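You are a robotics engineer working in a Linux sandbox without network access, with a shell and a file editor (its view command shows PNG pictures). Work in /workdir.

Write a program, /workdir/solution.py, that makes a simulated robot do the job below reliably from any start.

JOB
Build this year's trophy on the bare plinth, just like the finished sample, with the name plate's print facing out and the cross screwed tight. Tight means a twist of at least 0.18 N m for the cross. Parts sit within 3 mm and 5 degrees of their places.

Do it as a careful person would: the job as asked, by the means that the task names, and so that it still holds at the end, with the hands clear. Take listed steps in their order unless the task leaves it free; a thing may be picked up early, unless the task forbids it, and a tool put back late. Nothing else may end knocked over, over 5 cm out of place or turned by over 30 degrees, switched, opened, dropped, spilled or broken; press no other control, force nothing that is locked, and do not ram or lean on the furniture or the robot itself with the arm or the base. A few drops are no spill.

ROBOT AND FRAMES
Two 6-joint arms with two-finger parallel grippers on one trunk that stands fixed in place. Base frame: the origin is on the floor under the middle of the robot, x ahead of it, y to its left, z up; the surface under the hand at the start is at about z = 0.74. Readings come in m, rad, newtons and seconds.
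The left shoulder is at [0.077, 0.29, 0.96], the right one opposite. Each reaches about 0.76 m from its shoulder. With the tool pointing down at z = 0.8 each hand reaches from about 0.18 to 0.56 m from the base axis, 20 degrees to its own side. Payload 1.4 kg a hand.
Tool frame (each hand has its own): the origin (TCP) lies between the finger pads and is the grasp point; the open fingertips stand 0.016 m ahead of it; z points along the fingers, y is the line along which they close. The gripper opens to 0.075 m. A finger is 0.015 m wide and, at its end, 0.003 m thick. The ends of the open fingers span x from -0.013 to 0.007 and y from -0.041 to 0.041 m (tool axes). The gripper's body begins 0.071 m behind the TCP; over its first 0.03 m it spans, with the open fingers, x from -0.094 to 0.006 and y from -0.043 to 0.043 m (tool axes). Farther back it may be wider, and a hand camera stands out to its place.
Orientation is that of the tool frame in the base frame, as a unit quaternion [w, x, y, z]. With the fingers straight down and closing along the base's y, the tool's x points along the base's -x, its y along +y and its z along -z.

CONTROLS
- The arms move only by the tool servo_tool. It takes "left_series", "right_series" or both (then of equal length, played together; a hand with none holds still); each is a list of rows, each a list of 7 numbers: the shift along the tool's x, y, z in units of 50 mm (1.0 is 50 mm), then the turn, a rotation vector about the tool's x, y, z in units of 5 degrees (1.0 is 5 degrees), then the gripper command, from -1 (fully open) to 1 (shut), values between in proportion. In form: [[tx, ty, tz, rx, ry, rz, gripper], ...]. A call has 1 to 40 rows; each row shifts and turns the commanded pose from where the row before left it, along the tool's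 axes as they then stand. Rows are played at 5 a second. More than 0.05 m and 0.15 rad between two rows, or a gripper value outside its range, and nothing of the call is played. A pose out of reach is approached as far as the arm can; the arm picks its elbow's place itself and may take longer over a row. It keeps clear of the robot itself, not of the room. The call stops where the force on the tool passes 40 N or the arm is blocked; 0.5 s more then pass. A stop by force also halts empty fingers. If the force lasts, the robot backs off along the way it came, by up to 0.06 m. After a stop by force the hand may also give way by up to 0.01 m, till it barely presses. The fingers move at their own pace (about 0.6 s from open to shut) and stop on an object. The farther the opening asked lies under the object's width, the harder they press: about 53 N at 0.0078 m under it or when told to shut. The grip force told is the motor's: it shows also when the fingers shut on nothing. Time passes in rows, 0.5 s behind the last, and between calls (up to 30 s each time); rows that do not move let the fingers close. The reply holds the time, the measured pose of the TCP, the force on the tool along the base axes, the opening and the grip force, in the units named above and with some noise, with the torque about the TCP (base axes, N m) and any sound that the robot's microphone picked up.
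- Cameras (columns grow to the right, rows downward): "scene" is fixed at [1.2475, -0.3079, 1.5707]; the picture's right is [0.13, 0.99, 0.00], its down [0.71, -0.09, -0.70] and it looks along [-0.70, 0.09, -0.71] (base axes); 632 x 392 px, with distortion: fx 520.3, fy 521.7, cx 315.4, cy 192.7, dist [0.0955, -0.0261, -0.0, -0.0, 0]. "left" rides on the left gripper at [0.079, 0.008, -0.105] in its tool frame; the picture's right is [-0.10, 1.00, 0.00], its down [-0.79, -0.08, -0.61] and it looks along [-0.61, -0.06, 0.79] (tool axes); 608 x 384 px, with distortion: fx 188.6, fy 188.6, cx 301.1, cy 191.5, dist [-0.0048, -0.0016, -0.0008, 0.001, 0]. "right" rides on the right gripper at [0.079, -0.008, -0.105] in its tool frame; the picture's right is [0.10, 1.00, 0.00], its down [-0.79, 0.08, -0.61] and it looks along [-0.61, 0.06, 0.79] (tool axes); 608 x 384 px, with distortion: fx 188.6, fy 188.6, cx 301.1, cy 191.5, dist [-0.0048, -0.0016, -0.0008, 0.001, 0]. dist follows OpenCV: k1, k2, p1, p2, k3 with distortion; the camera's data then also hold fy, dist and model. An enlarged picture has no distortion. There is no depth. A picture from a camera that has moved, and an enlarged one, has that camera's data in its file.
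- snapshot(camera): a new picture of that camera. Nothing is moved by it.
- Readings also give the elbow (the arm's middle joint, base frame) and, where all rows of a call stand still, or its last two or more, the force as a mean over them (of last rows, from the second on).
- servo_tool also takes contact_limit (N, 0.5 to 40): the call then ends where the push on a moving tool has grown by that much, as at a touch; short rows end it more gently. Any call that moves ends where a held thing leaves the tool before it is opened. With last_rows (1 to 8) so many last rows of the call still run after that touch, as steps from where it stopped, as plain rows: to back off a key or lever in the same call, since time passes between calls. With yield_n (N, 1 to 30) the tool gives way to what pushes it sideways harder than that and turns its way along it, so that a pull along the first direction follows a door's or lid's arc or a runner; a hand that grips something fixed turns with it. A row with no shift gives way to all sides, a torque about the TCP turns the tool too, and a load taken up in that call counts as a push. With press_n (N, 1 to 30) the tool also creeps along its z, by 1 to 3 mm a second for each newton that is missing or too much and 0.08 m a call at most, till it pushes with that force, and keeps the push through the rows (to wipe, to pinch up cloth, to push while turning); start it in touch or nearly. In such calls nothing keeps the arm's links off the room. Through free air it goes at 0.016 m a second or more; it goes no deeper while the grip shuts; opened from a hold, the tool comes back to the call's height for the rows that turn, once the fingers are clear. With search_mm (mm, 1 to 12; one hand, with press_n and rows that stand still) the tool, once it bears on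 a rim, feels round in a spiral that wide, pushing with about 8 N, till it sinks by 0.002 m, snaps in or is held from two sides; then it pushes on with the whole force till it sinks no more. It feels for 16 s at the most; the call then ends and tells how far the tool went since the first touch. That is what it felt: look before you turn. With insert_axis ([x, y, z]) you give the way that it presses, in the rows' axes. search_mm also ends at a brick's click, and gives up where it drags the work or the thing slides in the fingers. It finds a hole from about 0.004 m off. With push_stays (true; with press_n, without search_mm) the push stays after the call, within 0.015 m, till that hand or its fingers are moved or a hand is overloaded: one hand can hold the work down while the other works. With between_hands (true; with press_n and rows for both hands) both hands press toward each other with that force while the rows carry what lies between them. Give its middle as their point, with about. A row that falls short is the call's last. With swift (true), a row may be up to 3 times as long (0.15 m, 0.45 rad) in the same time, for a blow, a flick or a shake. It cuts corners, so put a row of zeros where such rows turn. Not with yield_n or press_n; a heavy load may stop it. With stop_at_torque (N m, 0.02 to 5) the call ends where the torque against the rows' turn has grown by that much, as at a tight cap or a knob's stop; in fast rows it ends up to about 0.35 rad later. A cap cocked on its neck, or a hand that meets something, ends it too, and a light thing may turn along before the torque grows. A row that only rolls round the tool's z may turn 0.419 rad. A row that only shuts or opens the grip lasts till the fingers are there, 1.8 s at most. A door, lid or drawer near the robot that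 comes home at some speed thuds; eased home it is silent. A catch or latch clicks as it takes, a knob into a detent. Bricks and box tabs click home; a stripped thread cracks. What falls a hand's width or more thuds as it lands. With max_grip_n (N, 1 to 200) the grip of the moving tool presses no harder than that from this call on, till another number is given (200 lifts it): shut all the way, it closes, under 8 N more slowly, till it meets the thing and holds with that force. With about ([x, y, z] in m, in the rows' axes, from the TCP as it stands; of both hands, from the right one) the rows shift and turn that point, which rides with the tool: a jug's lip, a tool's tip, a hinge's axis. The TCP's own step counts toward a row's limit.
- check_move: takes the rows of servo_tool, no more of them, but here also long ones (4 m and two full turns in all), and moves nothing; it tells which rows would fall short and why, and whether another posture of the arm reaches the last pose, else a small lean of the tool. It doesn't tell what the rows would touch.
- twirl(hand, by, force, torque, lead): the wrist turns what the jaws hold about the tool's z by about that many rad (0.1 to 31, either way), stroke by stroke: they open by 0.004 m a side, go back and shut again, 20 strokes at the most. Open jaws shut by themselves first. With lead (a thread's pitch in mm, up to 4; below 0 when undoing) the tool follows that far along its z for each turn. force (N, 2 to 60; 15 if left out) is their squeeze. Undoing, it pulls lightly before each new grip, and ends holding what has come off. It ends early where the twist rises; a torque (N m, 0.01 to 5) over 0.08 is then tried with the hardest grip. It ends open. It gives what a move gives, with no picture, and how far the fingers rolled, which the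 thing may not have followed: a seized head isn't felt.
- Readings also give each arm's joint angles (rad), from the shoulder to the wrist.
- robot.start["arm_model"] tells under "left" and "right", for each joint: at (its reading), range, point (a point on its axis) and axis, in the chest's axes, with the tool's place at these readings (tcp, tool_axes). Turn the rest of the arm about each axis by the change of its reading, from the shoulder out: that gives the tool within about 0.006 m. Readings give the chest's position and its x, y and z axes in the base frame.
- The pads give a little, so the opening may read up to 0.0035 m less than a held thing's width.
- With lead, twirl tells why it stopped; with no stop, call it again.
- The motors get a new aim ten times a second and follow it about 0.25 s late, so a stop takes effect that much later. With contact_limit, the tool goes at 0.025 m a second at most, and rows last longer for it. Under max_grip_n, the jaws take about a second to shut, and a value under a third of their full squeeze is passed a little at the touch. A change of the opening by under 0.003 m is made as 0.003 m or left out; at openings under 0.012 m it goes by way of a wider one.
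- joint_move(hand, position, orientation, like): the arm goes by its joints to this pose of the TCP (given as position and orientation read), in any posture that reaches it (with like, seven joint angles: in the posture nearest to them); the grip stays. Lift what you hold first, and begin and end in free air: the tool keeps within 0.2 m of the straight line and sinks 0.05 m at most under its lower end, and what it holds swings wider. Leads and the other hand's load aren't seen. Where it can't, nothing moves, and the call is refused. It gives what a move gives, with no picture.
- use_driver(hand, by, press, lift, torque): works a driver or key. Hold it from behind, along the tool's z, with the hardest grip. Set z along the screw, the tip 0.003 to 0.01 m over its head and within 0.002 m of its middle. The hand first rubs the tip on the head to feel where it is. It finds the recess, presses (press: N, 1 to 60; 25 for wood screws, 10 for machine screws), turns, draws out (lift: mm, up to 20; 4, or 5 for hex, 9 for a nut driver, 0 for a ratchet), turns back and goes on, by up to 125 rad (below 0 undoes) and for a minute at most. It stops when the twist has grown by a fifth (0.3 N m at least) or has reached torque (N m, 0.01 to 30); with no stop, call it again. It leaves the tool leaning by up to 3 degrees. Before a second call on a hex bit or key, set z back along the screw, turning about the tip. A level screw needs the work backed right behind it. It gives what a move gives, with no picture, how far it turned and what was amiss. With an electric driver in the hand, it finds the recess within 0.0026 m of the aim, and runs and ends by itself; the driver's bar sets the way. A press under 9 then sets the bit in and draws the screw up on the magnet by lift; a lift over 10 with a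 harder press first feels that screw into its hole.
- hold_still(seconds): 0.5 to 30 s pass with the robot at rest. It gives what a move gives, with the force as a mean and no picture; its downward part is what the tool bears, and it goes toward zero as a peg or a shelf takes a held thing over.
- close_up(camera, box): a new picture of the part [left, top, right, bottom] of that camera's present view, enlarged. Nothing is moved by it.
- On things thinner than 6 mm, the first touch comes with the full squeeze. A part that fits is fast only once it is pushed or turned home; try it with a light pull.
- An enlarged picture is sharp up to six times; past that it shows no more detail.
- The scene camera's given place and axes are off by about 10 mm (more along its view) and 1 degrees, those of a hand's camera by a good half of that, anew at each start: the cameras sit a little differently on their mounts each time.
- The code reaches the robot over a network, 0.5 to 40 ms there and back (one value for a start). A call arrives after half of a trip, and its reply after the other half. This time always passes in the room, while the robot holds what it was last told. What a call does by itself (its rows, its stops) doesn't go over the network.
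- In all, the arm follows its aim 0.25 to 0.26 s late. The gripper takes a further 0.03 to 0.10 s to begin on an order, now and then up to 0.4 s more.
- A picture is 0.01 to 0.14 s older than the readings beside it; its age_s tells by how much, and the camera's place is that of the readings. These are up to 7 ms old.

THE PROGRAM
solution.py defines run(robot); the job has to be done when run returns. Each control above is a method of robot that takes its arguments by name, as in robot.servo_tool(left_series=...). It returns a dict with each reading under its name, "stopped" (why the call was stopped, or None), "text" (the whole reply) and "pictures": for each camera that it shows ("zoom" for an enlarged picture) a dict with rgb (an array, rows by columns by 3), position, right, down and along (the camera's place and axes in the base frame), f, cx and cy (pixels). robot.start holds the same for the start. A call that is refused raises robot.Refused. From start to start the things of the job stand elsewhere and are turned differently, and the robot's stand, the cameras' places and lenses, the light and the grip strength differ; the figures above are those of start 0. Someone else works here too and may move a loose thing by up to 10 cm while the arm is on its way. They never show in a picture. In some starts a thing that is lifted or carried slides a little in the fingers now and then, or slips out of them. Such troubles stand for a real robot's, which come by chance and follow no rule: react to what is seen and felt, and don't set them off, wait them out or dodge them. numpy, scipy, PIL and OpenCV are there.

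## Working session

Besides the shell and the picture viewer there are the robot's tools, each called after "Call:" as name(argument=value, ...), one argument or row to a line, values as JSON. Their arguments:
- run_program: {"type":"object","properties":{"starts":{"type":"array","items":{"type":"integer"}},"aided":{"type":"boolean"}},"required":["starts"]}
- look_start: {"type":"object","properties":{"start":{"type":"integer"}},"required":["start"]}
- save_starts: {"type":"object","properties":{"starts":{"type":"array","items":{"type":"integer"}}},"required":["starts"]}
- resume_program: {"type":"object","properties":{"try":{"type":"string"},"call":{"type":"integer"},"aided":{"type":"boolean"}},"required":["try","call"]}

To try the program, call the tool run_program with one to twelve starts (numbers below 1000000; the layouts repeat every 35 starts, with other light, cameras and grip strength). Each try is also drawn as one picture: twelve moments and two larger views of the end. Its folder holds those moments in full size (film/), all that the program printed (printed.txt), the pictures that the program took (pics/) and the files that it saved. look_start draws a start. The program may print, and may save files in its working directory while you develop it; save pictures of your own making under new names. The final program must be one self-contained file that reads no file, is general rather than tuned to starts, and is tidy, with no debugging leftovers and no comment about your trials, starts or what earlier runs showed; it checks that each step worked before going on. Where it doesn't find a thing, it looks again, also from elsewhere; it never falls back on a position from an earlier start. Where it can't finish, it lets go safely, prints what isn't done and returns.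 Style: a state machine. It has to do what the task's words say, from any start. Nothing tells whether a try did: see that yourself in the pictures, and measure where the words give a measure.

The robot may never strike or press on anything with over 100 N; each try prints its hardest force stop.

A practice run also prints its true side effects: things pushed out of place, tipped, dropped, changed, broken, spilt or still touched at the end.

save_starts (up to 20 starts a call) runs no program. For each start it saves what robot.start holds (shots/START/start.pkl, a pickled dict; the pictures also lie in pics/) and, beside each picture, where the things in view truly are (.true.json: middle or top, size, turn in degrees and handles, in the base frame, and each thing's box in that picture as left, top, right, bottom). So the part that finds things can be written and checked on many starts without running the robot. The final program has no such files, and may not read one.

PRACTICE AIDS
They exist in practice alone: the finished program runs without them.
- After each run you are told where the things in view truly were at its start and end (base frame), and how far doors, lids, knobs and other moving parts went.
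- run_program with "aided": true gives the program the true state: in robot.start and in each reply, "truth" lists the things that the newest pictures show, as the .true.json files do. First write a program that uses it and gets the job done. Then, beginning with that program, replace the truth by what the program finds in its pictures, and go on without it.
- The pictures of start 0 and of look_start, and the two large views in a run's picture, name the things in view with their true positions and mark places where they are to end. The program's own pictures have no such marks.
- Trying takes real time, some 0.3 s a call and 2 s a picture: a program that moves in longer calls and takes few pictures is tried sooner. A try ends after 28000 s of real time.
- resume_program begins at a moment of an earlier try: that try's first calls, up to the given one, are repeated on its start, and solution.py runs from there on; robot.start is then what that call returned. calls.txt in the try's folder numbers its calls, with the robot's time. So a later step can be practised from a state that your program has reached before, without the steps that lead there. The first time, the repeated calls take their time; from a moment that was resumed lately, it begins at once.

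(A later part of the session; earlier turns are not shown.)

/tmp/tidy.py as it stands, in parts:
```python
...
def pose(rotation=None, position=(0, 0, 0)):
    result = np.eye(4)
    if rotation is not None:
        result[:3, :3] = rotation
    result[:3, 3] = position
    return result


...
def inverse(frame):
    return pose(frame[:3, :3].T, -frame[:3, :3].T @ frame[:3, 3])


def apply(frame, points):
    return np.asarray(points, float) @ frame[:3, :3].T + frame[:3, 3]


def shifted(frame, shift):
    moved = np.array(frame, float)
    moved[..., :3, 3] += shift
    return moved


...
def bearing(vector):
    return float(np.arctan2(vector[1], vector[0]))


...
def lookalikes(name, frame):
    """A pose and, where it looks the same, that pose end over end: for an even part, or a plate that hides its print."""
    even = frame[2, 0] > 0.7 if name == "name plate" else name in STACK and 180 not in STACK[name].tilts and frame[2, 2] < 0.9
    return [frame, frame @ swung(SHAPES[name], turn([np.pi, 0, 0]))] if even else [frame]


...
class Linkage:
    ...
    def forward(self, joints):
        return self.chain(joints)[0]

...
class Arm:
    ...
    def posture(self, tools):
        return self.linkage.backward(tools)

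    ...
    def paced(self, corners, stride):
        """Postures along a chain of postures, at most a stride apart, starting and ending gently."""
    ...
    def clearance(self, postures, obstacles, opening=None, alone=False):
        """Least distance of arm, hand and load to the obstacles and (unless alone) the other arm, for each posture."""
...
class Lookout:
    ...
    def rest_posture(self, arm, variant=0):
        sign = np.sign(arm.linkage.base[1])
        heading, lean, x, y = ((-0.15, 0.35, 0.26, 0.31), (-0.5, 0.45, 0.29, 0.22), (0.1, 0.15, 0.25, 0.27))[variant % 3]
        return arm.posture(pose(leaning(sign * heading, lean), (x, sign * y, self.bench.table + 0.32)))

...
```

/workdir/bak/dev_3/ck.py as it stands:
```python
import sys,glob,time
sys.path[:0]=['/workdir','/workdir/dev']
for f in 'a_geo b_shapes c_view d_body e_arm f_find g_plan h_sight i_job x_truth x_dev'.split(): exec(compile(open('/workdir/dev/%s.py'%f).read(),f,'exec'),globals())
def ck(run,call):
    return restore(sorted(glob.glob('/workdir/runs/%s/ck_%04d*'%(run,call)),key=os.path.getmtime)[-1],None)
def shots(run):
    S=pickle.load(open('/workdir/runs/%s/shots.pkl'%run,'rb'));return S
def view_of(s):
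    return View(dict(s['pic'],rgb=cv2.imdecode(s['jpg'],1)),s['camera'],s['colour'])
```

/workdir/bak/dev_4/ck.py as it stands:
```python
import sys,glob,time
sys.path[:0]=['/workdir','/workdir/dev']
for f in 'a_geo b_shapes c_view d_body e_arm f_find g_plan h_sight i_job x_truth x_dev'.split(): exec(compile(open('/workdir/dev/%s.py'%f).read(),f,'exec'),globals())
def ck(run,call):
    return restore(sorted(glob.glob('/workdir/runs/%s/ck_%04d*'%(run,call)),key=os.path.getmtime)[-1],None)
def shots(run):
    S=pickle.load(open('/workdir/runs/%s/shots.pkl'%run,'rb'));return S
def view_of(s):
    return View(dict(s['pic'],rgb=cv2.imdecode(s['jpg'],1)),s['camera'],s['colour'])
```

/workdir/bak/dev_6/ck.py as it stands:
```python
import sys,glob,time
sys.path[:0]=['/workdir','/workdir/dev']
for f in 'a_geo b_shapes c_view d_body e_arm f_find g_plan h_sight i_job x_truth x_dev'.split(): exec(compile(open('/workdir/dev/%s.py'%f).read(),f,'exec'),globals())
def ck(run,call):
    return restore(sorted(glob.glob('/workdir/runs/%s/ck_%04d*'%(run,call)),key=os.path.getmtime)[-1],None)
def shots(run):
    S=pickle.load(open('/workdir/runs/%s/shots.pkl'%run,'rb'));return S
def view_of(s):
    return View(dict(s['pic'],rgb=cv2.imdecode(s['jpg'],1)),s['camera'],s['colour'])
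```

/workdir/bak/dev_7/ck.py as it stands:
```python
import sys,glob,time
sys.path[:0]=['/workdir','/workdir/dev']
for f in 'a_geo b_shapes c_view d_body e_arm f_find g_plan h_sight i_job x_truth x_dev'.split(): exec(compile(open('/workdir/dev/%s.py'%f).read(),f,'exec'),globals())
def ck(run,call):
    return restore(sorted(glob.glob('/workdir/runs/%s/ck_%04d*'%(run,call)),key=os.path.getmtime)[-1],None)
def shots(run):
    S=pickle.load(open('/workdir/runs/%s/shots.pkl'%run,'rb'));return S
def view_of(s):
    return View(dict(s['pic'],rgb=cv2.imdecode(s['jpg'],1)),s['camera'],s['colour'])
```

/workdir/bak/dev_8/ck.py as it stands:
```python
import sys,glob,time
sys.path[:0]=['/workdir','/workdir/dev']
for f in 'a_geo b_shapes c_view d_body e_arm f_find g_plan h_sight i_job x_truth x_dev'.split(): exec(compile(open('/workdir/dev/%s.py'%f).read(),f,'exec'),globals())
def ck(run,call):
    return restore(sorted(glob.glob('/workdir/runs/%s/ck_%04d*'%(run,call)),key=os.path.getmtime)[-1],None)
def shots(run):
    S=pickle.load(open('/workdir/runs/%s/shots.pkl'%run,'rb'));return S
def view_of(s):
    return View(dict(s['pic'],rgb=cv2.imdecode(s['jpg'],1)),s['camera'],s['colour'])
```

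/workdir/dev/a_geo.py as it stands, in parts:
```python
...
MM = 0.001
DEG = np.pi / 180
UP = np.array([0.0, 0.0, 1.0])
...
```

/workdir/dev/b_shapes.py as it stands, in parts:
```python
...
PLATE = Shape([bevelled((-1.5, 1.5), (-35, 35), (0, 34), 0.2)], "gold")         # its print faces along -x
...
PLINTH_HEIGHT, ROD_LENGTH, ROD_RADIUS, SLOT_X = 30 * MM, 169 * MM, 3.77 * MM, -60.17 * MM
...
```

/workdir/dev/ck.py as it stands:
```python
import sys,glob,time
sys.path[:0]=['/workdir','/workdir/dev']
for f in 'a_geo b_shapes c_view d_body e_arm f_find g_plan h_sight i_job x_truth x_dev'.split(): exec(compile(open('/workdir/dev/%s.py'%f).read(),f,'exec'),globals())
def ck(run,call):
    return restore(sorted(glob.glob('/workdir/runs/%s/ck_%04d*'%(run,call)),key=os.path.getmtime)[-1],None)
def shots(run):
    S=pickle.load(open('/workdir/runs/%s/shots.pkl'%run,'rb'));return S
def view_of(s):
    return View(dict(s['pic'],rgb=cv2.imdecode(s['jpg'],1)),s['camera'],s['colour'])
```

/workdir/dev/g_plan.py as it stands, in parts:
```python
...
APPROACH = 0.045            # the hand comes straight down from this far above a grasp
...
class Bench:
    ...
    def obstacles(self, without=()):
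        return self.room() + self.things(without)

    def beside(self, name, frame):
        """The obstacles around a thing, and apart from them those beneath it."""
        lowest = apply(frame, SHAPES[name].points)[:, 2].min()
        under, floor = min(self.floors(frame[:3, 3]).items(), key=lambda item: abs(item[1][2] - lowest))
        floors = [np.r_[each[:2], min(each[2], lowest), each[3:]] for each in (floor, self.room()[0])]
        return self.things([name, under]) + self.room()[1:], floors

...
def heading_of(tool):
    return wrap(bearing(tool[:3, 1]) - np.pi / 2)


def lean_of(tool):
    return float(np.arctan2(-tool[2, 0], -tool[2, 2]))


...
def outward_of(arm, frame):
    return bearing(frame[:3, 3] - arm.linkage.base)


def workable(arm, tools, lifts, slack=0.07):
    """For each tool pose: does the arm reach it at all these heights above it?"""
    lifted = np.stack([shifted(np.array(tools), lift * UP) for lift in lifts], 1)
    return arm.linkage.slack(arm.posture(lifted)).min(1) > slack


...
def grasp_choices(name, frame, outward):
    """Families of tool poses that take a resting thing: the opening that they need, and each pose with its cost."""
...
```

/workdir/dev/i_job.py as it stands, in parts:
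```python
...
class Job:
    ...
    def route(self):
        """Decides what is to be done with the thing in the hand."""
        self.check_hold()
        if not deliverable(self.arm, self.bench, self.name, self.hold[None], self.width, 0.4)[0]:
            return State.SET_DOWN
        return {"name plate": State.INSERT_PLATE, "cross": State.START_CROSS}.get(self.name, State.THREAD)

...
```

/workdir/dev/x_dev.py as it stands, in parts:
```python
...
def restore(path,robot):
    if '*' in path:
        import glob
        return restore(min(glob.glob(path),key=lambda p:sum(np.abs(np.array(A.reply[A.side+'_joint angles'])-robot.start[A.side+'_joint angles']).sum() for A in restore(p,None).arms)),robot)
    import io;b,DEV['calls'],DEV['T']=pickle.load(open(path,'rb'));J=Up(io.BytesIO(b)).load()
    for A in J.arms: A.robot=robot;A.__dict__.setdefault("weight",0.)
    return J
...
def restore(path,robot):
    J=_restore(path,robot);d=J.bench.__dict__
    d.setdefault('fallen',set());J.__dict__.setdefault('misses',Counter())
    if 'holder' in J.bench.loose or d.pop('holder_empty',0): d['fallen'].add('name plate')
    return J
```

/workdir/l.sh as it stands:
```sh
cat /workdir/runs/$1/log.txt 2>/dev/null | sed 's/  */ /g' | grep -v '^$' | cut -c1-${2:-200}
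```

```bash
cd /workdir && cat > dev/t71.py <<'E'
from ck import *
for c in (119,238):
    J=ck('052_start215',c);b=J.bench;name='name plate';fr=b.loose[name]
    print(fr[:3,3],bearing(fr[:3,0])/DEG,'table',b.table,'plinth',b.plinth[:3,3]);print(np.array(b.clutter))
    for frame in lookalikes(name,fr):
      things,floors=b.beside(name,frame);print(np.array(floors))
      for arm in J.arms:
        for opening,choices in grasp_choices(name,frame,outward_of(arm,frame)):
            tools=np.array([t for t,_ in choices]);keep=workable(arm,tools,(0,APPROACH),.015)
            if not keep.any(): print(arm.side,opening,'none reachable');continue
            tools=tools[keep];P=arm.posture(tools)
            gaps=np.minimum(*(arm.clearance(arm.posture(shifted(tools, lift * UP)), things, opening, alone=True) for lift in (0, APPROACH)))
            h=arm.clearance(P,floors,opening,alone=True)
            print(arm.side,opening,[(round(lean_of(t)/DEG),round(heading_of(t)/DEG),round(g/MM),round(x/MM)) for t,g,x in zip(tools,gaps,h)])
            i=np.argmax(gaps);print('  worst',[np.array(t) for t in things if arm.clearance(P[i],[t],opening,alone=True)[0]<.004])
E
OMP_NUM_THREADS=1 python3 dev/t71.py
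```

```text
Traceback (most recent call last):
  File "/workdir/dev/t71.py", line 3, in <module>
    J=ck('052_start215',c);b=J.bench;name='name plate';fr=b.loose[name]
                                                          ~~~~~~~^^^^^^
KeyError: 'name plate'
```

```bash
cd /workdir && sed -i "s/J=ck('052_start215',c)/J=restore('runs\/052_start215\/ck_%04d_PICK_name_plate.pkl'%c,None)/" dev/t71.py && OMP_NUM_THREADS=1 python3 dev/t71.py
```

```text
[ 0.66 -0.23  0.74] -25.941692911041507 table 0.7387855403114647 plinth [ 0.48 -0.02  0.77]
[[ 0.66 -0.27  0.78  0.01  0.03  1.39  0.  ]
 [ 0.73  0.26  0.84  0.06  0.04  1.54  0.  ]]
[[0.5  0.   0.74 0.7  1.5  0.   0.  ]
 [0.5  0.   0.74 0.7  1.5  0.   0.  ]]
left 0.075 none reachable
left 0.022 none reachable
right 0.075 [(33, -26, -11, 22), (36, -26, -11, 22), (39, -26, -11, 22), (42, -26, -11, 22), (45, -26, -11, 22), (48, -26, -11, 22), (51, -26, -11, 22), (54, -26, -11, 21), (57, -26, -19, 12), (60, -26, -21, 4), (63, -26, -21, -5), (33, -26, -11, 31), (36, -26, -11, 31), (39, -26, -11, 31), (42, -26, -11, 31), (45, -26, -11, 31), (48, -26, -11, 31), (51, -26, -11, 31), (54, -26, -11, 30), (57, -26, -11, 21), (60, -26, -18, 13), (63, -26, -21, 4)]
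  worst [array([ 0.66, -0.27,  0.78,  0.01,  0.03,  1.39,  0.  ]), array([ 0.52, -0.14,  0.77,  0.  ,  0.  ,  0.  ,  0.02])]
right 0.022 [(51, 64, -3, 24), (54, 64, -4, 23), (57, 64, -5, 14), (60, 64, -5, 6), (63, 64, -6, -3)]
  worst [array([ 0.66, -0.27,  0.78,  0.01,  0.03,  1.39,  0.  ])]
[ 0.66 -0.23  0.74] -25.98670959151608 table 0.7387855403114647 plinth [ 0.48 -0.02  0.77]
[[ 0.66 -0.27  0.78  0.01  0.03  1.39  0.  ]
 [ 0.73  0.26  0.84  0.06  0.04  1.54  0.  ]
 [ 0.6   0.16  0.77  0.02  0.01  1.38  0.  ]]
[[0.5  0.   0.74 0.7  1.5  0.   0.  ]
 [0.5  0.   0.74 0.7  1.5  0.   0.  ]]
left 0.075 none reachable
left 0.022 none reachable
right 0.075 [(33, -26, -11, 22), (36, -26, -11, 22), (39, -26, -11, 22), (42, -26, -11, 22), (45, -26, -11, 22), (48, -26, -11, 22), (51, -26, -11, 22), (54, -26, -11, 21), (57, -26, -19, 12), (60, -26, -21, 4), (63, -26, -21, -5), (33, -26, -11, 31), (36, -26, -11, 31), (39, -26, -11, 31), (42, -26, -11, 31), (45, -26, -11, 31), (48, -26, -11, 31), (51, -26, -11, 31), (54, -26, -11, 30), (57, -26, -11, 21), (60, -26, -18, 13), (63, -26, -21, 4)]
  worst [array([ 0.66, -0.27,  0.78,  0.01,  0.03,  1.39,  0.  ]), array([ 0.52, -0.14,  0.77,  0.  ,  0.  ,  0.  ,  0.02])]
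right 0.022 [(51, 64, -3, 24), (54, 64, -4, 23), (57, 64, -4, 14), (60, 64, -5, 6), (63, 64, -6, -3)]
  worst [array([ 0.66, -0.27,  0.78,  0.01,  0.03,  1.39,  0.  ])]
```

```bash
cd /workdir && sh l.sh 052_start221 190 | sed -n '/PICK name plate/,$p' | grep -v "identify\|survey\|clutter" | head -90; ls runs/052_start221 | grep -E "PICK|INSERT"; ls runs/052_start221/film
```

```text
105[42] == PICK name plate
105[42] pick name plate right 39.00 -35.88 2.59 0.07 up [0. 0. 1.] at [ 0.64 -0.19 0.74] pad [-0. -0. 22.92]
110[44] measure name plate 0.85 0.99 [ 1.4 -1.8 0.9 -1.6 -1.9 4.9]
113[45] measure name plate 0.74 0.95 [ 0.2 -0.6 -0.2 2.3 -8. 2.3]
127[45] settle [ 0.1 -0.2 -0. -0.2 -0.1 -0. ]
128[45] closed 69.00 70.09
130[45] == ROUTE name plate
131[46] measure name plate 0.97 0.89 [ -1.8 -0. 0.6 -0.7 -10.4 -0.9]
131[46] print 5754.39 -1.00 0.29 0.00 0.99951273
131[46] == INSERT_PLATE name plate
132[46] TROUBLE the right arm was stopped (stopped in row 15 (right hand): the held thing left the tool; the commanded pose is now the measured one)
132[46] == RECOVER name plate
139[46] == CHOOSE name plate
147[48] fallen name plate 1.58 [1.31, 1.4, 1.58, 1.17, 0.94, 1.05, 1.11, 0.92, 1.07, 0.7, 0.52, 0.59] [ 0.52 -0. 0.75] [-0.9 0.44 -0.02]
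148[49] == READ_PLATE name plate
153[50] measure name plate 1.00 0.98 [ -3.1 0.8 0.9 -1.1 128.9 -32.5]
153[50] print 1716.90 -1.00 0.00 0.00 1.0
153[50] == PICK name plate
153[50] TROUBLE no hand can get at the name plate
153[50] == RECOVER name plate
159[50] == CHOOSE name plate
167[52] fallen name plate 1.88 [1.88, 1.62, 1.46, 1.32, 1.32, 1.62, 1.38, 1.29, 1.28, 1.36, 1.32, 1.21] [0.53 0. 0.76] [-0.9 0.42 -0.13]
167[52] == READ_PLATE name plate
172[53] measure name plate 0.98 0.97 [ 3. 0.3 -0.2 8.7 -3.5 0.4]
172[53] print 1650.28 -1.00 0.00 0.00 1.0
172[53] == PICK name plate
172[53] TROUBLE no hand can get at the name plate
172[53] == RECOVER name plate
178[53] == CHOOSE name plate
186[55] fallen name plate 1.58 [1.38, 1.36, 1.58, 1.16, 0.95, 1.01, 1.11, 1.08, 0.89, 0.71, 0.52, 0.6] [ 0.52 -0. 0.75] [-0.9 0.43 0.01]
187[56] == READ_PLATE name plate
192[57] measure name plate 0.99 0.96 [ -2.5 -0.1 1.6 -8.7 153. -15.1]
192[57] print 1711.73 -1.00 0.00 0.00 1.0
192[57] == PICK name plate
192[57] TROUBLE no hand can get at the name plate
192[57] == RECOVER name plate
198[57] == CHOOSE name plate
206[59] fallen name plate 1.49 [1.37, 1.49, 1.33, 1.17, 1.06, 1.11, 0.94, 0.79, 1.03, 0.62, 0.64, 0.53] [0.51 0.04 0.77] [-0.04 1. 0.03]
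214[63] fallen name plate 1.86 [1.86, 1.26, 1.52, 1.61, 1.59, 1.46, 1.46, 1.39, 1.5, 1.35, 1.53, 1.43] [ 0.53 -0. 0.76] [-0.89 0.43 -0.12]
214[63] == READ_PLATE name plate
219[64] measure name plate 0.99 0.97 [ 0.7 2.6 1.8 32.6 -0.4 -20.3]
219[64] print 1336.44 -1.00 0.00 0.00 1.0
219[64] == PICK name plate
219[64] TROUBLE no hand can get at the name plate
219[64] == RECOVER name plate
225[64] == CHOOSE name plate
233[66] fallen name plate 1.56 [1.3, 1.35, 1.56, 1.15, 1.1, 0.94, 1.17, 0.87, 1.22, 1.14, 0.95, 0.74] [0.52 0. 0.75] [-0.9 0.43 -0.03]
234[67] == READ_PLATE name plate
239[68] measure name plate 0.99 0.96 [ -2.7 0.2 -0.4 0.3 111.8 -21.2]
239[68] print 1323.22 -1.00 0.00 0.00 1.0
239[68] == PICK name plate
239[68] TROUBLE no hand can get at the name plate
239[68] == RECOVER name plate
245[68] == CHOOSE name plate
253[70] fallen name plate 1.55 [1.38, 1.34, 1.55, 1.15, 0.98, 1.1, 1.01, 1.02, 0.89, 0.74, 0.48, 0.6] [0.52 0. 0.75] [-0.9 0.44 0.02]
254[71] == READ_PLATE name plate
259[72] measure name plate 0.98 0.99 [ -5. 0.1 2.7 0.5 237.9 -34.4]
259[72] print 1268.91 -1.00 0.00 0.00 1.0
259[72] == PICK name plate
259[72] TROUBLE no hand can get at the name plate
259[72] == RECOVER name plate
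265[72] == CHOOSE name plate
273[74] fallen name plate 1.52 [1.39, 1.52, 1.5, 1.12, 1.07, 1.22, 0.73, 0.91, 0.73, 0.64, 0.62, 0.54] [0.52 0.04 0.77] [-0.05 1. 0.02]
274[75] == READ_PLATE name plate
279[76] measure name plate 0.32 0.34 [ -0.5 9.5 -2.1 1.8 -12.3 -13.5]
284[77] measure name plate 0.07 0.40 [ 3.4 0.6 -2.7 -9.4 12.2 -27.8]
284[77] TROUBLE the print of the name plate could not be read
284[77] == RECOVER name plate
290[77] == CHOOSE name plate
298[79] fallen name plate 1.67 [1.25, 1.67, 1.26, 1.16, 1.16, 0.9, 1.14, 0.87, 1.11, 1.13, 0.57, 0.93] [ 0.52 -0. 0.76] [-0.9 0.43 -0.1 ]
299[80] == READ_PLATE name plate
304[81] measure name plate 1.00 0.96 [ -0.2 -0.7 1.5 -12.3 41. -24.7]
304[81] print 1533.63 -1.00 0.00 0.00 1.0
304[81] == PICK name plate
304[81] TROUBLE no hand can get at the name plate
304[81] == RECOVER name plate
310[81] == CHOOSE name plate
318[83] fallen name plate 1.89 [1.89, 1.62, 1.37, 1.31, 1.31, 1.62, 1.29, 1.27, 1.4, 1.41, 1.18, 1.33] [0.52 0. 0.76] [-0.9 0.42 -0.13]
318[83] == READ_PLATE name plate
323[84] measure name plate 0.99 0.99 [-1.1 2. 0.9 16.6 69.9 -7.2]
323[84] print 1433.02 -1.00 0.00 0.00 1.0
323[84] == PICK name plate
323[84] pick name plate right 54.00 68.11 30.69 0.07 up [0.89 0.41 0.2 ] at [0.53 0.03 0.75] pad [ 0. -0. 30.]
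328[86] measure name plate 0.99 0.51 [ 1.3 2.3 2.3 2.2 -61.3 7.2]
328[86] print 465.08 1.00 0.00 0.00 0.48781416
331[87] measure name plate 0.94 0.42 [ 0.1 0.3 -0. 0.2 -0.7 -0.5]
331[87] print 440.46 -1.00 0.00 0.00 0.00036944452
347[87] TROUBLE the right hand is held back by something
347[87] == RECOVER name plate
ck_0105_PICK_name_plate.pkl
ck_0131_INSERT_PLATE_name_plate.pkl
ck_0153_PICK_name_plate.pkl
ck_0172_PICK_name_plate.pkl
ck_0192_PICK_name_plate.pkl
ck_0219_PICK_name_plate.pkl
ck_0239_PICK_name_plate.pkl
ck_0259_PICK_name_plate.pkl
ck_0304_PICK_name_plate.pkl
ck_0323_PICK_name_plate.pkl
00_0s.png
01_24s.png
02_47s.png
03_73s.png
04_96s.png
05_122s.png
06_167s.png
07_216s.png
08_275s.png
09_346s.png
10_433s.png
11_512s.png
```

View /workdir/runs/052_start221/film.png

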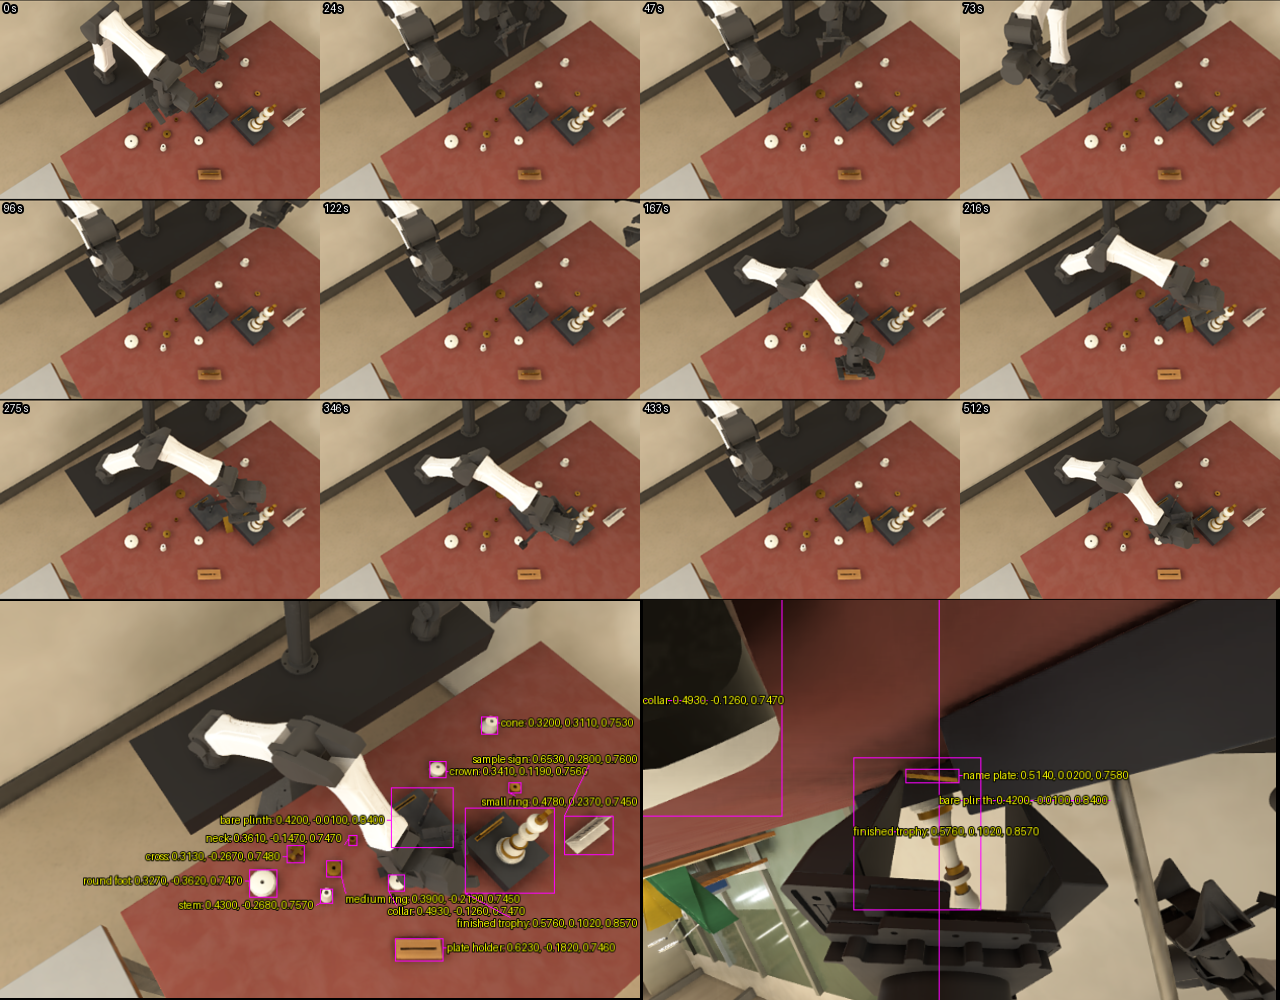

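```bash
cd /workdir && sh l.sh 052_start219 130 | sed -n '/== PICK name plate/,/== PICK round/p' | grep -v "print\|\] plate" | head -90
```

```text
94[35] == PICK name plate
94[35] pick name plate right 39.00 -9.62 1.89 0.07 up [0. 0. 1.] at [ 0.56 -0.2 0.74] pad [ 0. -0. 22.92]
101[37] measure name plate 0.75 0.99 [-2.1 -2. 1.8 0.2 -2.4 -3.7]
104[38] measure name plate 0.60 0.97 [ 0.5 0. 0.3 0.7 -2.6 -18. ]
106[38] settle [ 0.7 0.1 -0. -0.5 0.9 -0.5]
107[38] closed 69.50 70.45
109[38] == ROUTE name plate
110[39] measure name plate 0.99 0.93 [ 1.2 0. 1.1 9.5 -87.6 28. ]
110[39] == INSERT_PLATE name plate
113[40] measure name plate 0.99 0.94 [ 0.2 -0.2 -0. 4.6 0.9 9.4]
114[41] slot 1.00 miss [-1.5 3.9 36.3 -3.7 2.3 7.1]
117[42] slot 0.96 miss [ 0.4 -0.6 11.1 3.4 8. 2.2]
122[42] settle [-0.6 0. -0.3 -0.3 -0.6 0.3]
123[43] slot 0.91 miss [ 1.9 0.5 6. 6.4 5.2 -4.4]
139[43] settle [-0.3 -0. -0.2 -0.1 -0.8 -0.2]
140[44] slot 0.90 miss [ 2.4 1.8 6.9 10.2 0.6 3. ]
143[45] slot 0.83 miss [ 0.6 0.4 -0.5 2.6 11.1 3.5]
146[46] slot 0.79 miss [ 0.4 0.7 -4.4 -5.3 0.7 9.7]
149[47] measure name plate 0.99 0.94 [ 0. 0.1 0.1 -2. -5.2 -4.8]
150[48] slot 1.00 miss [ 0.4 0.5 32.5 -9.1 -2.8 8.4]
153[49] slot 0.97 miss [-2.4 -0. 8.5 0.9 14. 3.1]
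158[49] settle [-0.4 -0.2 0.2 0.1 -0.4 0.3]
159[50] slot 0.89 miss [ 1.5 0.5 5.2 -1.2 4.6 -3. ]
162[51] slot 0.83 miss [ 1.1 -0.7 -0.4 -4.5 5.5 1.6]
165[52] slot 0.83 miss [ 1. 0.5 -3.8 -6.8 5.6 8.7]
168[53] measure name plate 0.98 0.94 [ 0.1 0. 0. -0.3 -3.2 -2.7]
169[54] slot 1.00 miss [ -1.5 -0.8 31.5 -16.7 14.1 4.6]
172[55] slot 0.97 miss [-2.9 0.6 9.8 0.5 8.1 3.7]
174[55] settle [ 0.1 -0.6 -0.3 0.3 0. -0.4]
175[56] slot 0.90 miss [ 2. 0.9 6.6 -4.6 -0.6 0.9]
178[57] slot 0.82 miss [ 0.7 -0.3 0.1 -11.4 6.8 1.5]
181[58] slot 0.82 miss [ 0.2 0.8 -3.2 -7. 7.4 6.2]
184[59] measure name plate 0.98 0.94 [ 0.3 0. -0.1 -1.2 2.5 -3. ]
185[60] slot 1.00 miss [ -0.2 0.1 32.4 -13.7 10.3 6.3]
188[61] slot 0.97 miss [-2.3 -0.7 9.7 -0.7 12. 2.5]
190[61] settle [ 0.3 -0.1 -0.3 -0. -0.5 -0.4]
191[62] slot 0.91 miss [0.8 1.6 5.8 5.9 6.6 2.1]
194[63] slot 0.78 miss [ 0.2 0.1 -1.1 0.1 7.4 6.3]
197[64] slot 0.76 miss [ 0.9 0.5 -2.1 -8.5 -3.7 11.2]
199[64] TROUBLE the name plate did not go into its slot
199[64] == RECOVER name plate
204[64] == ROUTE name plate
205[65] measure name plate 0.99 0.96 [ 0.1 0.1 0. -2. 1.7 -4.4]
205[65] == INSERT_PLATE name plate
210[66] measure name plate 0.99 0.94 [-0.1 -0. 0. 1.4 -5. 2.1]
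211[67] slot 1.00 miss [-3.3 0.3 31.7 -6.9 13.1 2.1]
214[68] slot 0.96 miss [-0.1 -0.9 10.4 -3.4 3.6 0.8]
216[68] settle [-0.4 0.1 -0.4 0.2 -0.3 0.2]
217[69] slot 0.91 miss [ 1.8 1. 6.3 3.7 2.4 -3.3]
220[70] slot 0.76 miss [ 0.3 -0.6 -1. -4.9 8.5 -2.8]
223[71] slot 0.86 miss [ 0.8 0.8 -6.1 -11. 5.5 10.5]
226[71] == VERIFY name plate
227[72] plinth 0.94 [-0.25 -1.34 1.83 4.6 -3.52 -0.62]
228[73] measure name plate 0.59 0.82 [-0.2 0.6 -0. 3.4 1. 6.6]
228[73] == CHOOSE name plate
228[73] == PICK round foot
```

```bash
cd /workdir && sh l.sh 052_start219 120 | grep -B22 "did not come to rest" | cut -c1-75; sh l.sh 052_start219 120 | grep -B8 "held back"| cut -c1-100; grep -h pressed runs/052_*/log.txt; sh l.sh 052_start244 150 | grep -B4 "no room"; sh l.sh 052_start243 150 | grep -B7 -A6 "did not close"
```

```text
346[116] == THREAD large ring
349[117] measure large ring 0.93 0.73 [ 0. -0.1 -0. -0.6 -1.1 -11.5]
349[117] watch 275 True 2.66 [ 0.16 0.3 -0.17] -31.00
352[118] plinth 0.96 [ 1.32 0.04 1.24 3.01 -6.02 -0.27]
356[120] sight [ 1.8 -0. ] 11.51 tilt [ 0.2 -0.7] 0.91 0.97 [-0. -0. -0. -0
361[120] settle [ 0.6 -0.2 0. -0.1 0. 0. ]
363[122] sight [-0.4 -1.1] 5.52 tilt [ 0.1 -0.1] 0.93 0.98 [-0. 0. -0. 1. 0
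364[122] settle [-0.5 0.1 0. -0.5 -0.3 -0.2]
366[124] sight [0.8 0.6] 5.30 tilt [-0.4 -0.3] 0.93 0.98 [ 0. -0. -0. -0. -
368[124] settle [-0.6 0.4 0.3 -0.3 -0.1 0.1]
370[126] sight [-0.2 -1.3] 5.25 tilt [0.1 0.1] 0.89 0.99 [-0. 0. 0. -0. 1. 
372[126] settle [-0.8 0.3 0.2 -0.5 -0.2 0.1]
374[128] sight [0.9 0.4] 5.37 tilt [-0.6 -0.3] 0.92 0.98 [-0. 0. 0. -0. 0. 
377[128] settle [-0.8 0.4 0.3 -0.4 0. 0.1]
379[130] sight [ 0.2 -0.9] 5.52 tilt [-0.4 -0.1] 0.94 0.98 [-0. 0. 0. 0. 0.
383[130] settle [-0.4 0.2 0.1 -0.4 -0.1 -0.3]
385[132] sight [1. 0.5] 5.25 tilt [-0.7 -0.2] 0.93 0.98 [ 0. -0. -0. -0. -0
390[132] settle [ 0.4 -0.3 0.4 -0.2 -0.2 -0.2]
392[134] sight [-0.8 -0.6] 4.84 tilt [0. 0.1] 0.94 0.98 [ 0. -0. -0. 1. -0.
395[134] settle [-0.4 0.4 -0.3 -0.4 -0.1 0.2]
397[136] sight [0.8 0.5] 6.48 tilt [-0.6 -0.3] 0.93 0.99 [ 0. 0. 0. -1. -0.
399[136] settle [-0.2 0.8 -0.3 -0.2 -0.1 -0.1]
399[136] TROUBLE the large ring did not come to rest over its place
981[296] measure cross 1.00 0.91 [ 0. 0.1 -0.1 -9.5 -4.7 -16. ]
981[296] watch 319 False 2.84 [ 0.26 -0.16 -0.08] 58.68
984[297] plinth 1.00 [-0.12 -0.67 -1.46 -1.59 -2.94 -0.97]
988[299] sight [1.8 1.8] 11.21 tilt [0.5 0.8] 0.99 0.67 [ -0. -2. 1. -10. 0. 7.] 0.84 0.83 [ 3. -0. 
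989[299] settle [-0.4 -0.1 -0.8 0.2 -0. 0.6]
991[301] sight [ 0.2 -0.1] 6.76 tilt [-0.4 0.3] 0.99 0.93 [ 0. -0. -0. -2. 0. 5.] 0.85 0.83 [ 3. 0. 
995[303] sight [-0.5 0.6] -0.07 tilt [-1.1 -0.5] 0.90 0.75 [-0. -0. 0. -0. 11. 5.] 0.90 0.88 [ 2. 0.
999[305] sight [-0.5 0.5] -0.51 tilt [-0.2 0.9] 0.90 0.85 [ -0. -0. -0. -17. 1. 2.] 0.91 0.87 [ 3. -
1010[305] TROUBLE the right hand is held back by something
638[200] pressed [ 0.87  1.23 -1.73] [ 0.   0.2 12. ]
709[231] pressed [-0.4  -0.71 -1.7 ] [-0.6  0.5 15.6]
635[213] pressed [-1.21 -0.37 -2.89] [ 0.1  0.3 13.9]
1075[324] pressed [ 0.17  1.28 -2.83] [-1.9 -0.6 10.5]
757[218] pressed [-0.07 -0.83 -2.05] [ 0.6 -0.9 12.6]
687[223] pressed [-0.72 -0.68 -1.53] [-1.7  0.  12.1]
636[208] pressed [-0.15 -1.28 -2.21] [-0.7  0.8 15.5]
622[196] pressed [ 2.95 -1.52 -1.03] [-0.9  0.3 19.5]
688[220] pressed [-0.18 -0.3  -2.84] [-1.  -0.4 12.4]
717[220] pressed [-0.38 -1.04 -2.55] [ 0.5  0.3 11.6]
167[59] identify [('round foot', 1.0), ('collar', 0.14)]
167[59] == CHOOSE round foot
167[59] == PICK round foot
167[59] pick round foot left 45.00 -86.37 2.28 0.07 up [0. 0. 1.] at [ 0.26 -0.3 0.74] pad [ 0. -0. 7.45]
170[59] TROUBLE the left arm has no room where it is to go
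170[59] == RECOVER round foot
176[59] == CHOOSE round foot
176[59] == PICK round foot
176[59] pick round foot left 45.00 -86.37 2.28 0.07 up [0. 0. 1.] at [ 0.26 -0.3 0.74] pad [ 0. -0. 7.45]
179[59] TROUBLE the left arm has no room where it is to go
279[98] == CHOOSE cone
279[98] == PICK medium ring
279[98] pick medium ring left 42.00 -19.24 1.37 0.05 up [0. 0. 1.] at [0.36 0.28 0.74] pad [-0. 0. 7.44]
286[100] measure medium ring 0.97 0.94 [-1. 1.3 0.4 -1.6 0.7 0.1]
289[101] measure medium ring 0.00 0.00 [ 0. -0. -0. 0. 0. 0.]
290[101] settle [ 0.8 -0.3 -0.3 -0. -0.4 -0. ]
291[101] closed 0.00 34.01
291[101] TROUBLE the fingers did not close on the medium ring
291[101] == RECOVER medium ring
297[101] == CHOOSE medium ring
305[103] fallen medium ring 1.79 [1.77, 1.76, 1.77, 1.79, 1.66, 1.3, 1.66] [0.36 0.2 0.74] [-0.01 0.01 1. ]
305[103] survey left [0.16 0.24 1.13] 1255.00 8 
305[103] == PICK medium ring
305[103] pick medium ring left 39.00 -18.96 1.47 0.05 up [-0. 0. 1.] at [0.36 0.2 0.74] pad [-0. 0. 7.42]
```

```bash
cd /workdir && cat > dev/t72.py <<'E'
from ck import *
for run in sorted(glob.glob('runs/052_*')+glob.glob('runs/050_*')):
    c=sorted(glob.glob(run+'/ck_*INSERT_PLATE*'))
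    if not c: continue
    J=restore(c[0],None);arm=J.arm;b=J.bench;arm.load=None
    arm.other.links=arm.other.links+(J.lookout.rest_posture(arm.other)-arm.other.joints)
    r=arm.route(arm.posture(b.plinth @ pose(None, (SLOT_X, 0, 0.04)) @ inverse(J.hold)), b.obstacles())
    P=arm.paced(np.vstack([arm.joints,r]),.028);X=(arm.linkage.forward(P)@J.hold)[:,:3,3]
    print(run[5:],'plinth',b.plinth[:2,3],'sample',b.sample[:2,3],'n',len(P),'max z %.2f'%X[:,2].max(),'min dist to sample %.2f'%np.linalg.norm(X[:,:2]-b.sample[:2,3],axis=1).min())
    if '221' in run: print(X.T)
E
OMP_NUM_THREADS=1 python3 dev/t72.py; grep -l "left the tool" runs/0{44,50,52}_*/printed.txt | while read f; do echo $f $(grep -h -B2 "left the tool" ${f%printed.txt}log.txt | grep -E "==|TROUBLE" | cut -c1-90 | tr '\n' ' '); done
```

```text
050_start100 plinth [0.43 0.03] sample [0.59 0.12] n 29 max z 1.03 min dist to sample 0.17
050_start102 plinth [0.5 0. ] sample [0.81 0.07] n 30 max z 1.05 min dist to sample 0.30
050_start70 plinth [ 0.54 -0.03] sample [0.81 0.09] n 26 max z 1.02 min dist to sample 0.32
050_start71 plinth [ 0.38 -0.01] sample [0.69 0.04] n 26 max z 0.98 min dist to sample 0.26
050_start73 plinth [ 0.43 -0.11] sample [ 0.66 -0.05] n 26 max z 0.99 min dist to sample 0.23
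050_start74 plinth [0.43 0.09] sample [0.59 0.21] n 29 max z 1.02 min dist to sample 0.22
050_start77 plinth [0.54 0.  ] sample [0.77 0.14] n 30 max z 1.05 min dist to sample 0.25
050_start79 plinth [ 0.58 -0.01] sample [0.81 0.13] n 25 max z 1.04 min dist to sample 0.30
050_start82 plinth [0.48 0.08] sample [0.68 0.2 ] n 28 max z 1.03 min dist to sample 0.28
050_start84 plinth [ 0.37 -0.06] sample [0.67 0.04] n 21 max z 0.98 min dist to sample 0.33
050_start97 plinth [ 0.44 -0.06] sample [0.6  0.01] n 28 max z 1.00 min dist to sample 0.18
050_start99 plinth [ 0.54 -0.05] sample [ 0.88 -0.04] n 34 max z 1.07 min dist to sample 0.26
052_start212 plinth [ 0.49 -0.11] sample [0.74 0.03] n 24 max z 1.02 min dist to sample 0.30
052_start216 plinth [ 0.44 -0.07] sample [0.74 0.01] n 26 max z 0.99 min dist to sample 0.33
052_start218 plinth [0.42 0.04] sample [0.73 0.14] n 29 max z 1.03 min dist to sample 0.28
052_start219 plinth [ 0.58 -0.01] sample [0.81 0.13] n 24 max z 1.04 min dist to sample 0.30
052_start220 plinth [0.49 0.07] sample [0.82 0.12] n 29 max z 1.03 min dist to sample 0.35
052_start221 plinth [ 0.44 -0.01] sample [0.6 0.1] n 26 max z 0.94 min dist to sample 0.17
[[ 0.64  0.64  0.65  0.65  0.66  0.66  0.66  0.64  0.62  0.6   0.58  0.56  0.54  0.51  0.49  0.46  0.44  0.41  0.38  0.39  0.39  0.39  0.39  0.38  0.38  0.38]
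 [-0.19 -0.18 -0.18 -0.18 -0.18 -0.18 -0.17 -0.15 -0.13 -0.11 -0.09 -0.08 -0.06 -0.05 -0.04 -0.03 -0.02 -0.02 -0.01 -0.01 -0.01 -0.01 -0.01 -0.01 -0.01 -0.01]
 [ 0.79  0.81  0.83  0.86  0.89  0.91  0.93  0.94  0.94  0.94  0.94  0.94  0.94  0.94  0.94  0.94  0.94  0.94  0.94  0.91  0.88  0.86  0.83  0.82  0.81  0.81]]
052_start225 plinth [0.39 0.04] sample [0.68 0.14] n 26 max z 0.99 min dist to sample 0.29
052_start241 plinth [ 0.43 -0.07] sample [0.75 0.01] n 28 max z 0.99 min dist to sample 0.29
052_start242 plinth [0.5 0. ] sample [0.81 0.07] n 30 max z 1.05 min dist to sample 0.30
052_start243 plinth [0.48 0.09] sample [0.78 0.16] n 27 max z 1.07 min dist to sample 0.33
052_start244 plinth [ 0.44 -0.13] sample [ 0.67 -0.09] n 26 max z 0.99 min dist to sample 0.25
runs/044_start18/printed.txt
runs/044_start23/printed.txt 161[56] TROUBLE the right arm was stopped (stopped in row 8 (right hand): the held thing l
runs/050_start71/printed.txt 281[91] == THREAD cone 282[91] TROUBLE the right arm was stopped (stopped in row 6 (right hand): the held thing l
runs/050_start73/printed.txt 615[192] TROUBLE the left arm was stopped (stopped in row 6 (left hand): the held thing le
runs/050_start82/printed.txt 325[103] TROUBLE the right arm was stopped (stopped in row 8 (right hand): the held thing
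runs/050_start84/printed.txt 158[58] == THREAD round foot 159[58] TROUBLE the right arm was stopped (stopped in row 12 (right hand): the held thing
runs/050_start99/printed.txt 618[201] TROUBLE the left arm was stopped (stopped in row 7 (left hand): the held thing le
runs/052_start219/printed.txt 431[143] TROUBLE the left arm was stopped (stopped in row 6 (left hand): the held thing le
runs/052_start221/printed.txt 131[46] == INSERT_PLATE name plate 132[46] TROUBLE the right arm was stopped (stopped in row 15 (right hand): the held thing
runs/052_start244/printed.txt 369[108] == THREAD medium ring 370[108] TROUBLE the right arm was stopped (stopped in row 5 (right hand): the held thing
```

```bash
cd /workdir && cat > dev/t73.py <<'E'
from ck import *
for c in (172,219):
    J=restore('runs/052_start221/ck_%04d_PICK_name_plate.pkl'%c,None);b=J.bench;name='name plate';fr=b.loose[name]
    print(fr[:3].T,'mid',apply(fr,PLATE.middle),'plinth',b.plinth[:3,3],'sample',b.sample[:3,3]);print(np.array(b.clutter))
    for frame in lookalikes(name,fr):
      things,floors=b.beside(name,frame);print(np.array(floors))
      for arm in J.arms:
        for opening,choices in grasp_choices(name,frame,outward_of(arm,frame)):
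            tools=np.array([t for t,_ in choices]);keep=workable(arm,tools,(0,APPROACH),.015)
            if not keep.any(): print(arm.side,opening,'none reachable');continue
            tools=tools[keep];P=arm.posture(tools)
            gaps=np.minimum(*(arm.clearance(arm.posture(shifted(tools, lift * UP)), things, opening, alone=True) for lift in (0, APPROACH)))
            h=arm.clearance(P,floors,opening,alone=True)
            o=np.argsort(-np.minimum(gaps-.003,h))[:5]
            print(arm.side,opening,len(tools),[(round(lean_of(tools[i])/DEG),round(heading_of(tools[i])/DEG),round(gaps[i]/MM),round(h[i]/MM)) for i in o])
            i=o[0];print('  worst',[np.array(t) for t in things if arm.clearance(P[i],[t],opening,alone=True)[0]<.004])
E
OMP_NUM_THREADS=1 python3 dev/t73.py; sed -n '/^def lookalikes/,/^def fit_fallen/p' dev/f_find.py | head -80
```

```text
[[ 0.44 -0.02  0.9 ]
 [ 0.85 -0.33 -0.42]
 [ 0.31  0.94 -0.13]
 [ 0.52  0.    0.75]] mid [0.53 0.02 0.75] plinth [ 0.44 -0.01  0.77] sample [0.6  0.1  0.77]
[[0.68 0.27 0.82 0.06 0.04 1.57 0.  ]]
[[0.5  0.   0.73 0.7  1.5  0.   0.  ]
 [0.5  0.   0.73 0.7  1.5  0.   0.  ]]
left 0.075 none reachable
left 0.05 17 [(57, -18, -6, 4), (60, -18, -6, -5), (54, -18, -7, 11), (51, -18, -7, 11), (48, -18, -7, 10)]
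  worst [array([ 0.43, -0.01,  0.77,  0.06,  0.07,  1.56,  0.  ]), array([0.59, 0.1 , 0.77, 0.07, 0.06, 0.01, 0.  ])]
right 0.075 42 [(57, 69, 0, -1), (54, 69, 0, -1), (39, 69, 0, -1), (51, 69, 0, -1), (42, 69, 0, -1)]
  worst [array([ 0.43, -0.01,  0.77,  0.06,  0.07,  1.56,  0.  ]), array([ 0.5 , -0.13,  0.75,  0.  ,  0.  ,  0.  ,  0.02])]
right 0.05 9 [(57, -18, -6, 4), (60, -18, -6, -5), (54, -18, -7, 11), (51, -18, -7, 11), (48, -18, -7, 11)]
  worst [array([ 0.43, -0.01,  0.77,  0.06,  0.07,  1.56,  0.  ]), array([0.59, 0.1 , 0.77, 0.07, 0.06, 0.01, 0.  ])]
[[0.5  0.   0.73 0.7  1.5  0.   0.  ]
 [0.5  0.   0.73 0.7  1.5  0.   0.  ]]
left 0.075 none reachable
left 0.05 17 [(57, -18, -6, 4), (60, -18, -6, -5), (54, -18, -7, 11), (51, -18, -7, 11), (48, -18, -7, 10)]
  worst [array([ 0.43, -0.01,  0.77,  0.06,  0.07,  1.56,  0.  ]), array([0.59, 0.1 , 0.77, 0.07, 0.06, 0.01, 0.  ])]
right 0.075 42 [(57, 69, 0, -1), (54, 69, 0, -1), (39, 69, 0, -1), (51, 69, 0, -1), (42, 69, 0, -1)]
  worst [array([ 0.43, -0.01,  0.77,  0.06,  0.07,  1.56,  0.  ]), array([ 0.5 , -0.13,  0.75,  0.  ,  0.  ,  0.  ,  0.02])]
right 0.05 9 [(57, -18, -6, 4), (60, -18, -6, -5), (54, -18, -7, 11), (51, -18, -7, 11), (48, -18, -7, 11)]
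  worst [array([ 0.43, -0.01,  0.77,  0.06,  0.07,  1.56,  0.  ]), array([0.59, 0.1 , 0.77, 0.07, 0.06, 0.01, 0.  ])]
[[ 0.43 -0.01  0.9 ]
 [ 0.85 -0.34 -0.41]
 [ 0.31  0.94 -0.14]
 [ 0.52  0.    0.76]] mid [0.53 0.02 0.75] plinth [ 0.44 -0.01  0.77] sample [0.6  0.1  0.77]
[[0.68 0.27 0.82 0.06 0.04 1.57 0.  ]]
[[0.5  0.   0.74 0.7  1.5  0.   0.  ]
 [0.5  0.   0.74 0.7  1.5  0.   0.  ]]
left 0.075 none reachable
left 0.05 17 [(60, -18, -6, -5), (57, -18, -6, 4), (54, -18, -7, 11), (51, -18, -7, 11), (48, -18, -7, 11)]
  worst [array([ 0.43, -0.01,  0.77,  0.06,  0.07,  1.56,  0.  ]), array([0.59, 0.1 , 0.77, 0.07, 0.06, 0.01, 0.  ]), array([ 0.44, -0.01,  0.93,  0.  ,  0.  ,  0.  ,  0.  ])]
right 0.075 43 [(57, 68, 2, 0), (54, 68, 2, 0), (39, 68, 2, 0), (51, 68, 2, 0), (42, 68, 2, 0)]
  worst [array([ 0.43, -0.01,  0.77,  0.06,  0.07,  1.56,  0.  ])]
right 0.05 9 [(60, -18, -6, -4), (57, -18, -6, 4), (54, -18, -7, 11), (51, -18, -7, 11), (48, -18, -7, 11)]
  worst [array([ 0.43, -0.01,  0.77,  0.06,  0.07,  1.56,  0.  ]), array([0.59, 0.1 , 0.77, 0.07, 0.06, 0.01, 0.  ]), array([ 0.44, -0.01,  0.93,  0.  ,  0.  ,  0.  ,  0.  ])]
[[0.5  0.   0.74 0.7  1.5  0.   0.  ]
 [0.5  0.   0.74 0.7  1.5  0.   0.  ]]
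left 0.075 none reachable
left 0.05 17 [(60, -18, -6, -5), (57, -18, -6, 4), (54, -18, -7, 11), (51, -18, -7, 11), (48, -18, -7, 11)]
  worst [array([ 0.43, -0.01,  0.77,  0.06,  0.07,  1.56,  0.  ]), array([0.59, 0.1 , 0.77, 0.07, 0.06, 0.01, 0.  ]), array([ 0.44, -0.01,  0.93,  0.  ,  0.  ,  0.  ,  0.  ])]
right 0.075 43 [(57, 68, 2, 0), (54, 68, 2, 0), (39, 68, 2, 0), (51, 68, 2, 0), (42, 68, 2, 0)]
  worst [array([ 0.43, -0.01,  0.77,  0.06,  0.07,  1.56,  0.  ])]
right 0.05 9 [(60, -18, -6, -4), (57, -18, -6, 4), (54, -18, -7, 11), (51, -18, -7, 11), (48, -18, -7, 11)]
  worst [array([ 0.43, -0.01,  0.77,  0.06,  0.07,  1.56,  0.  ]), array([0.59, 0.1 , 0.77, 0.07, 0.06, 0.01, 0.  ]), array([ 0.44, -0.01,  0.93,  0.  ,  0.  ,  0.  ,  0.  ])]
```

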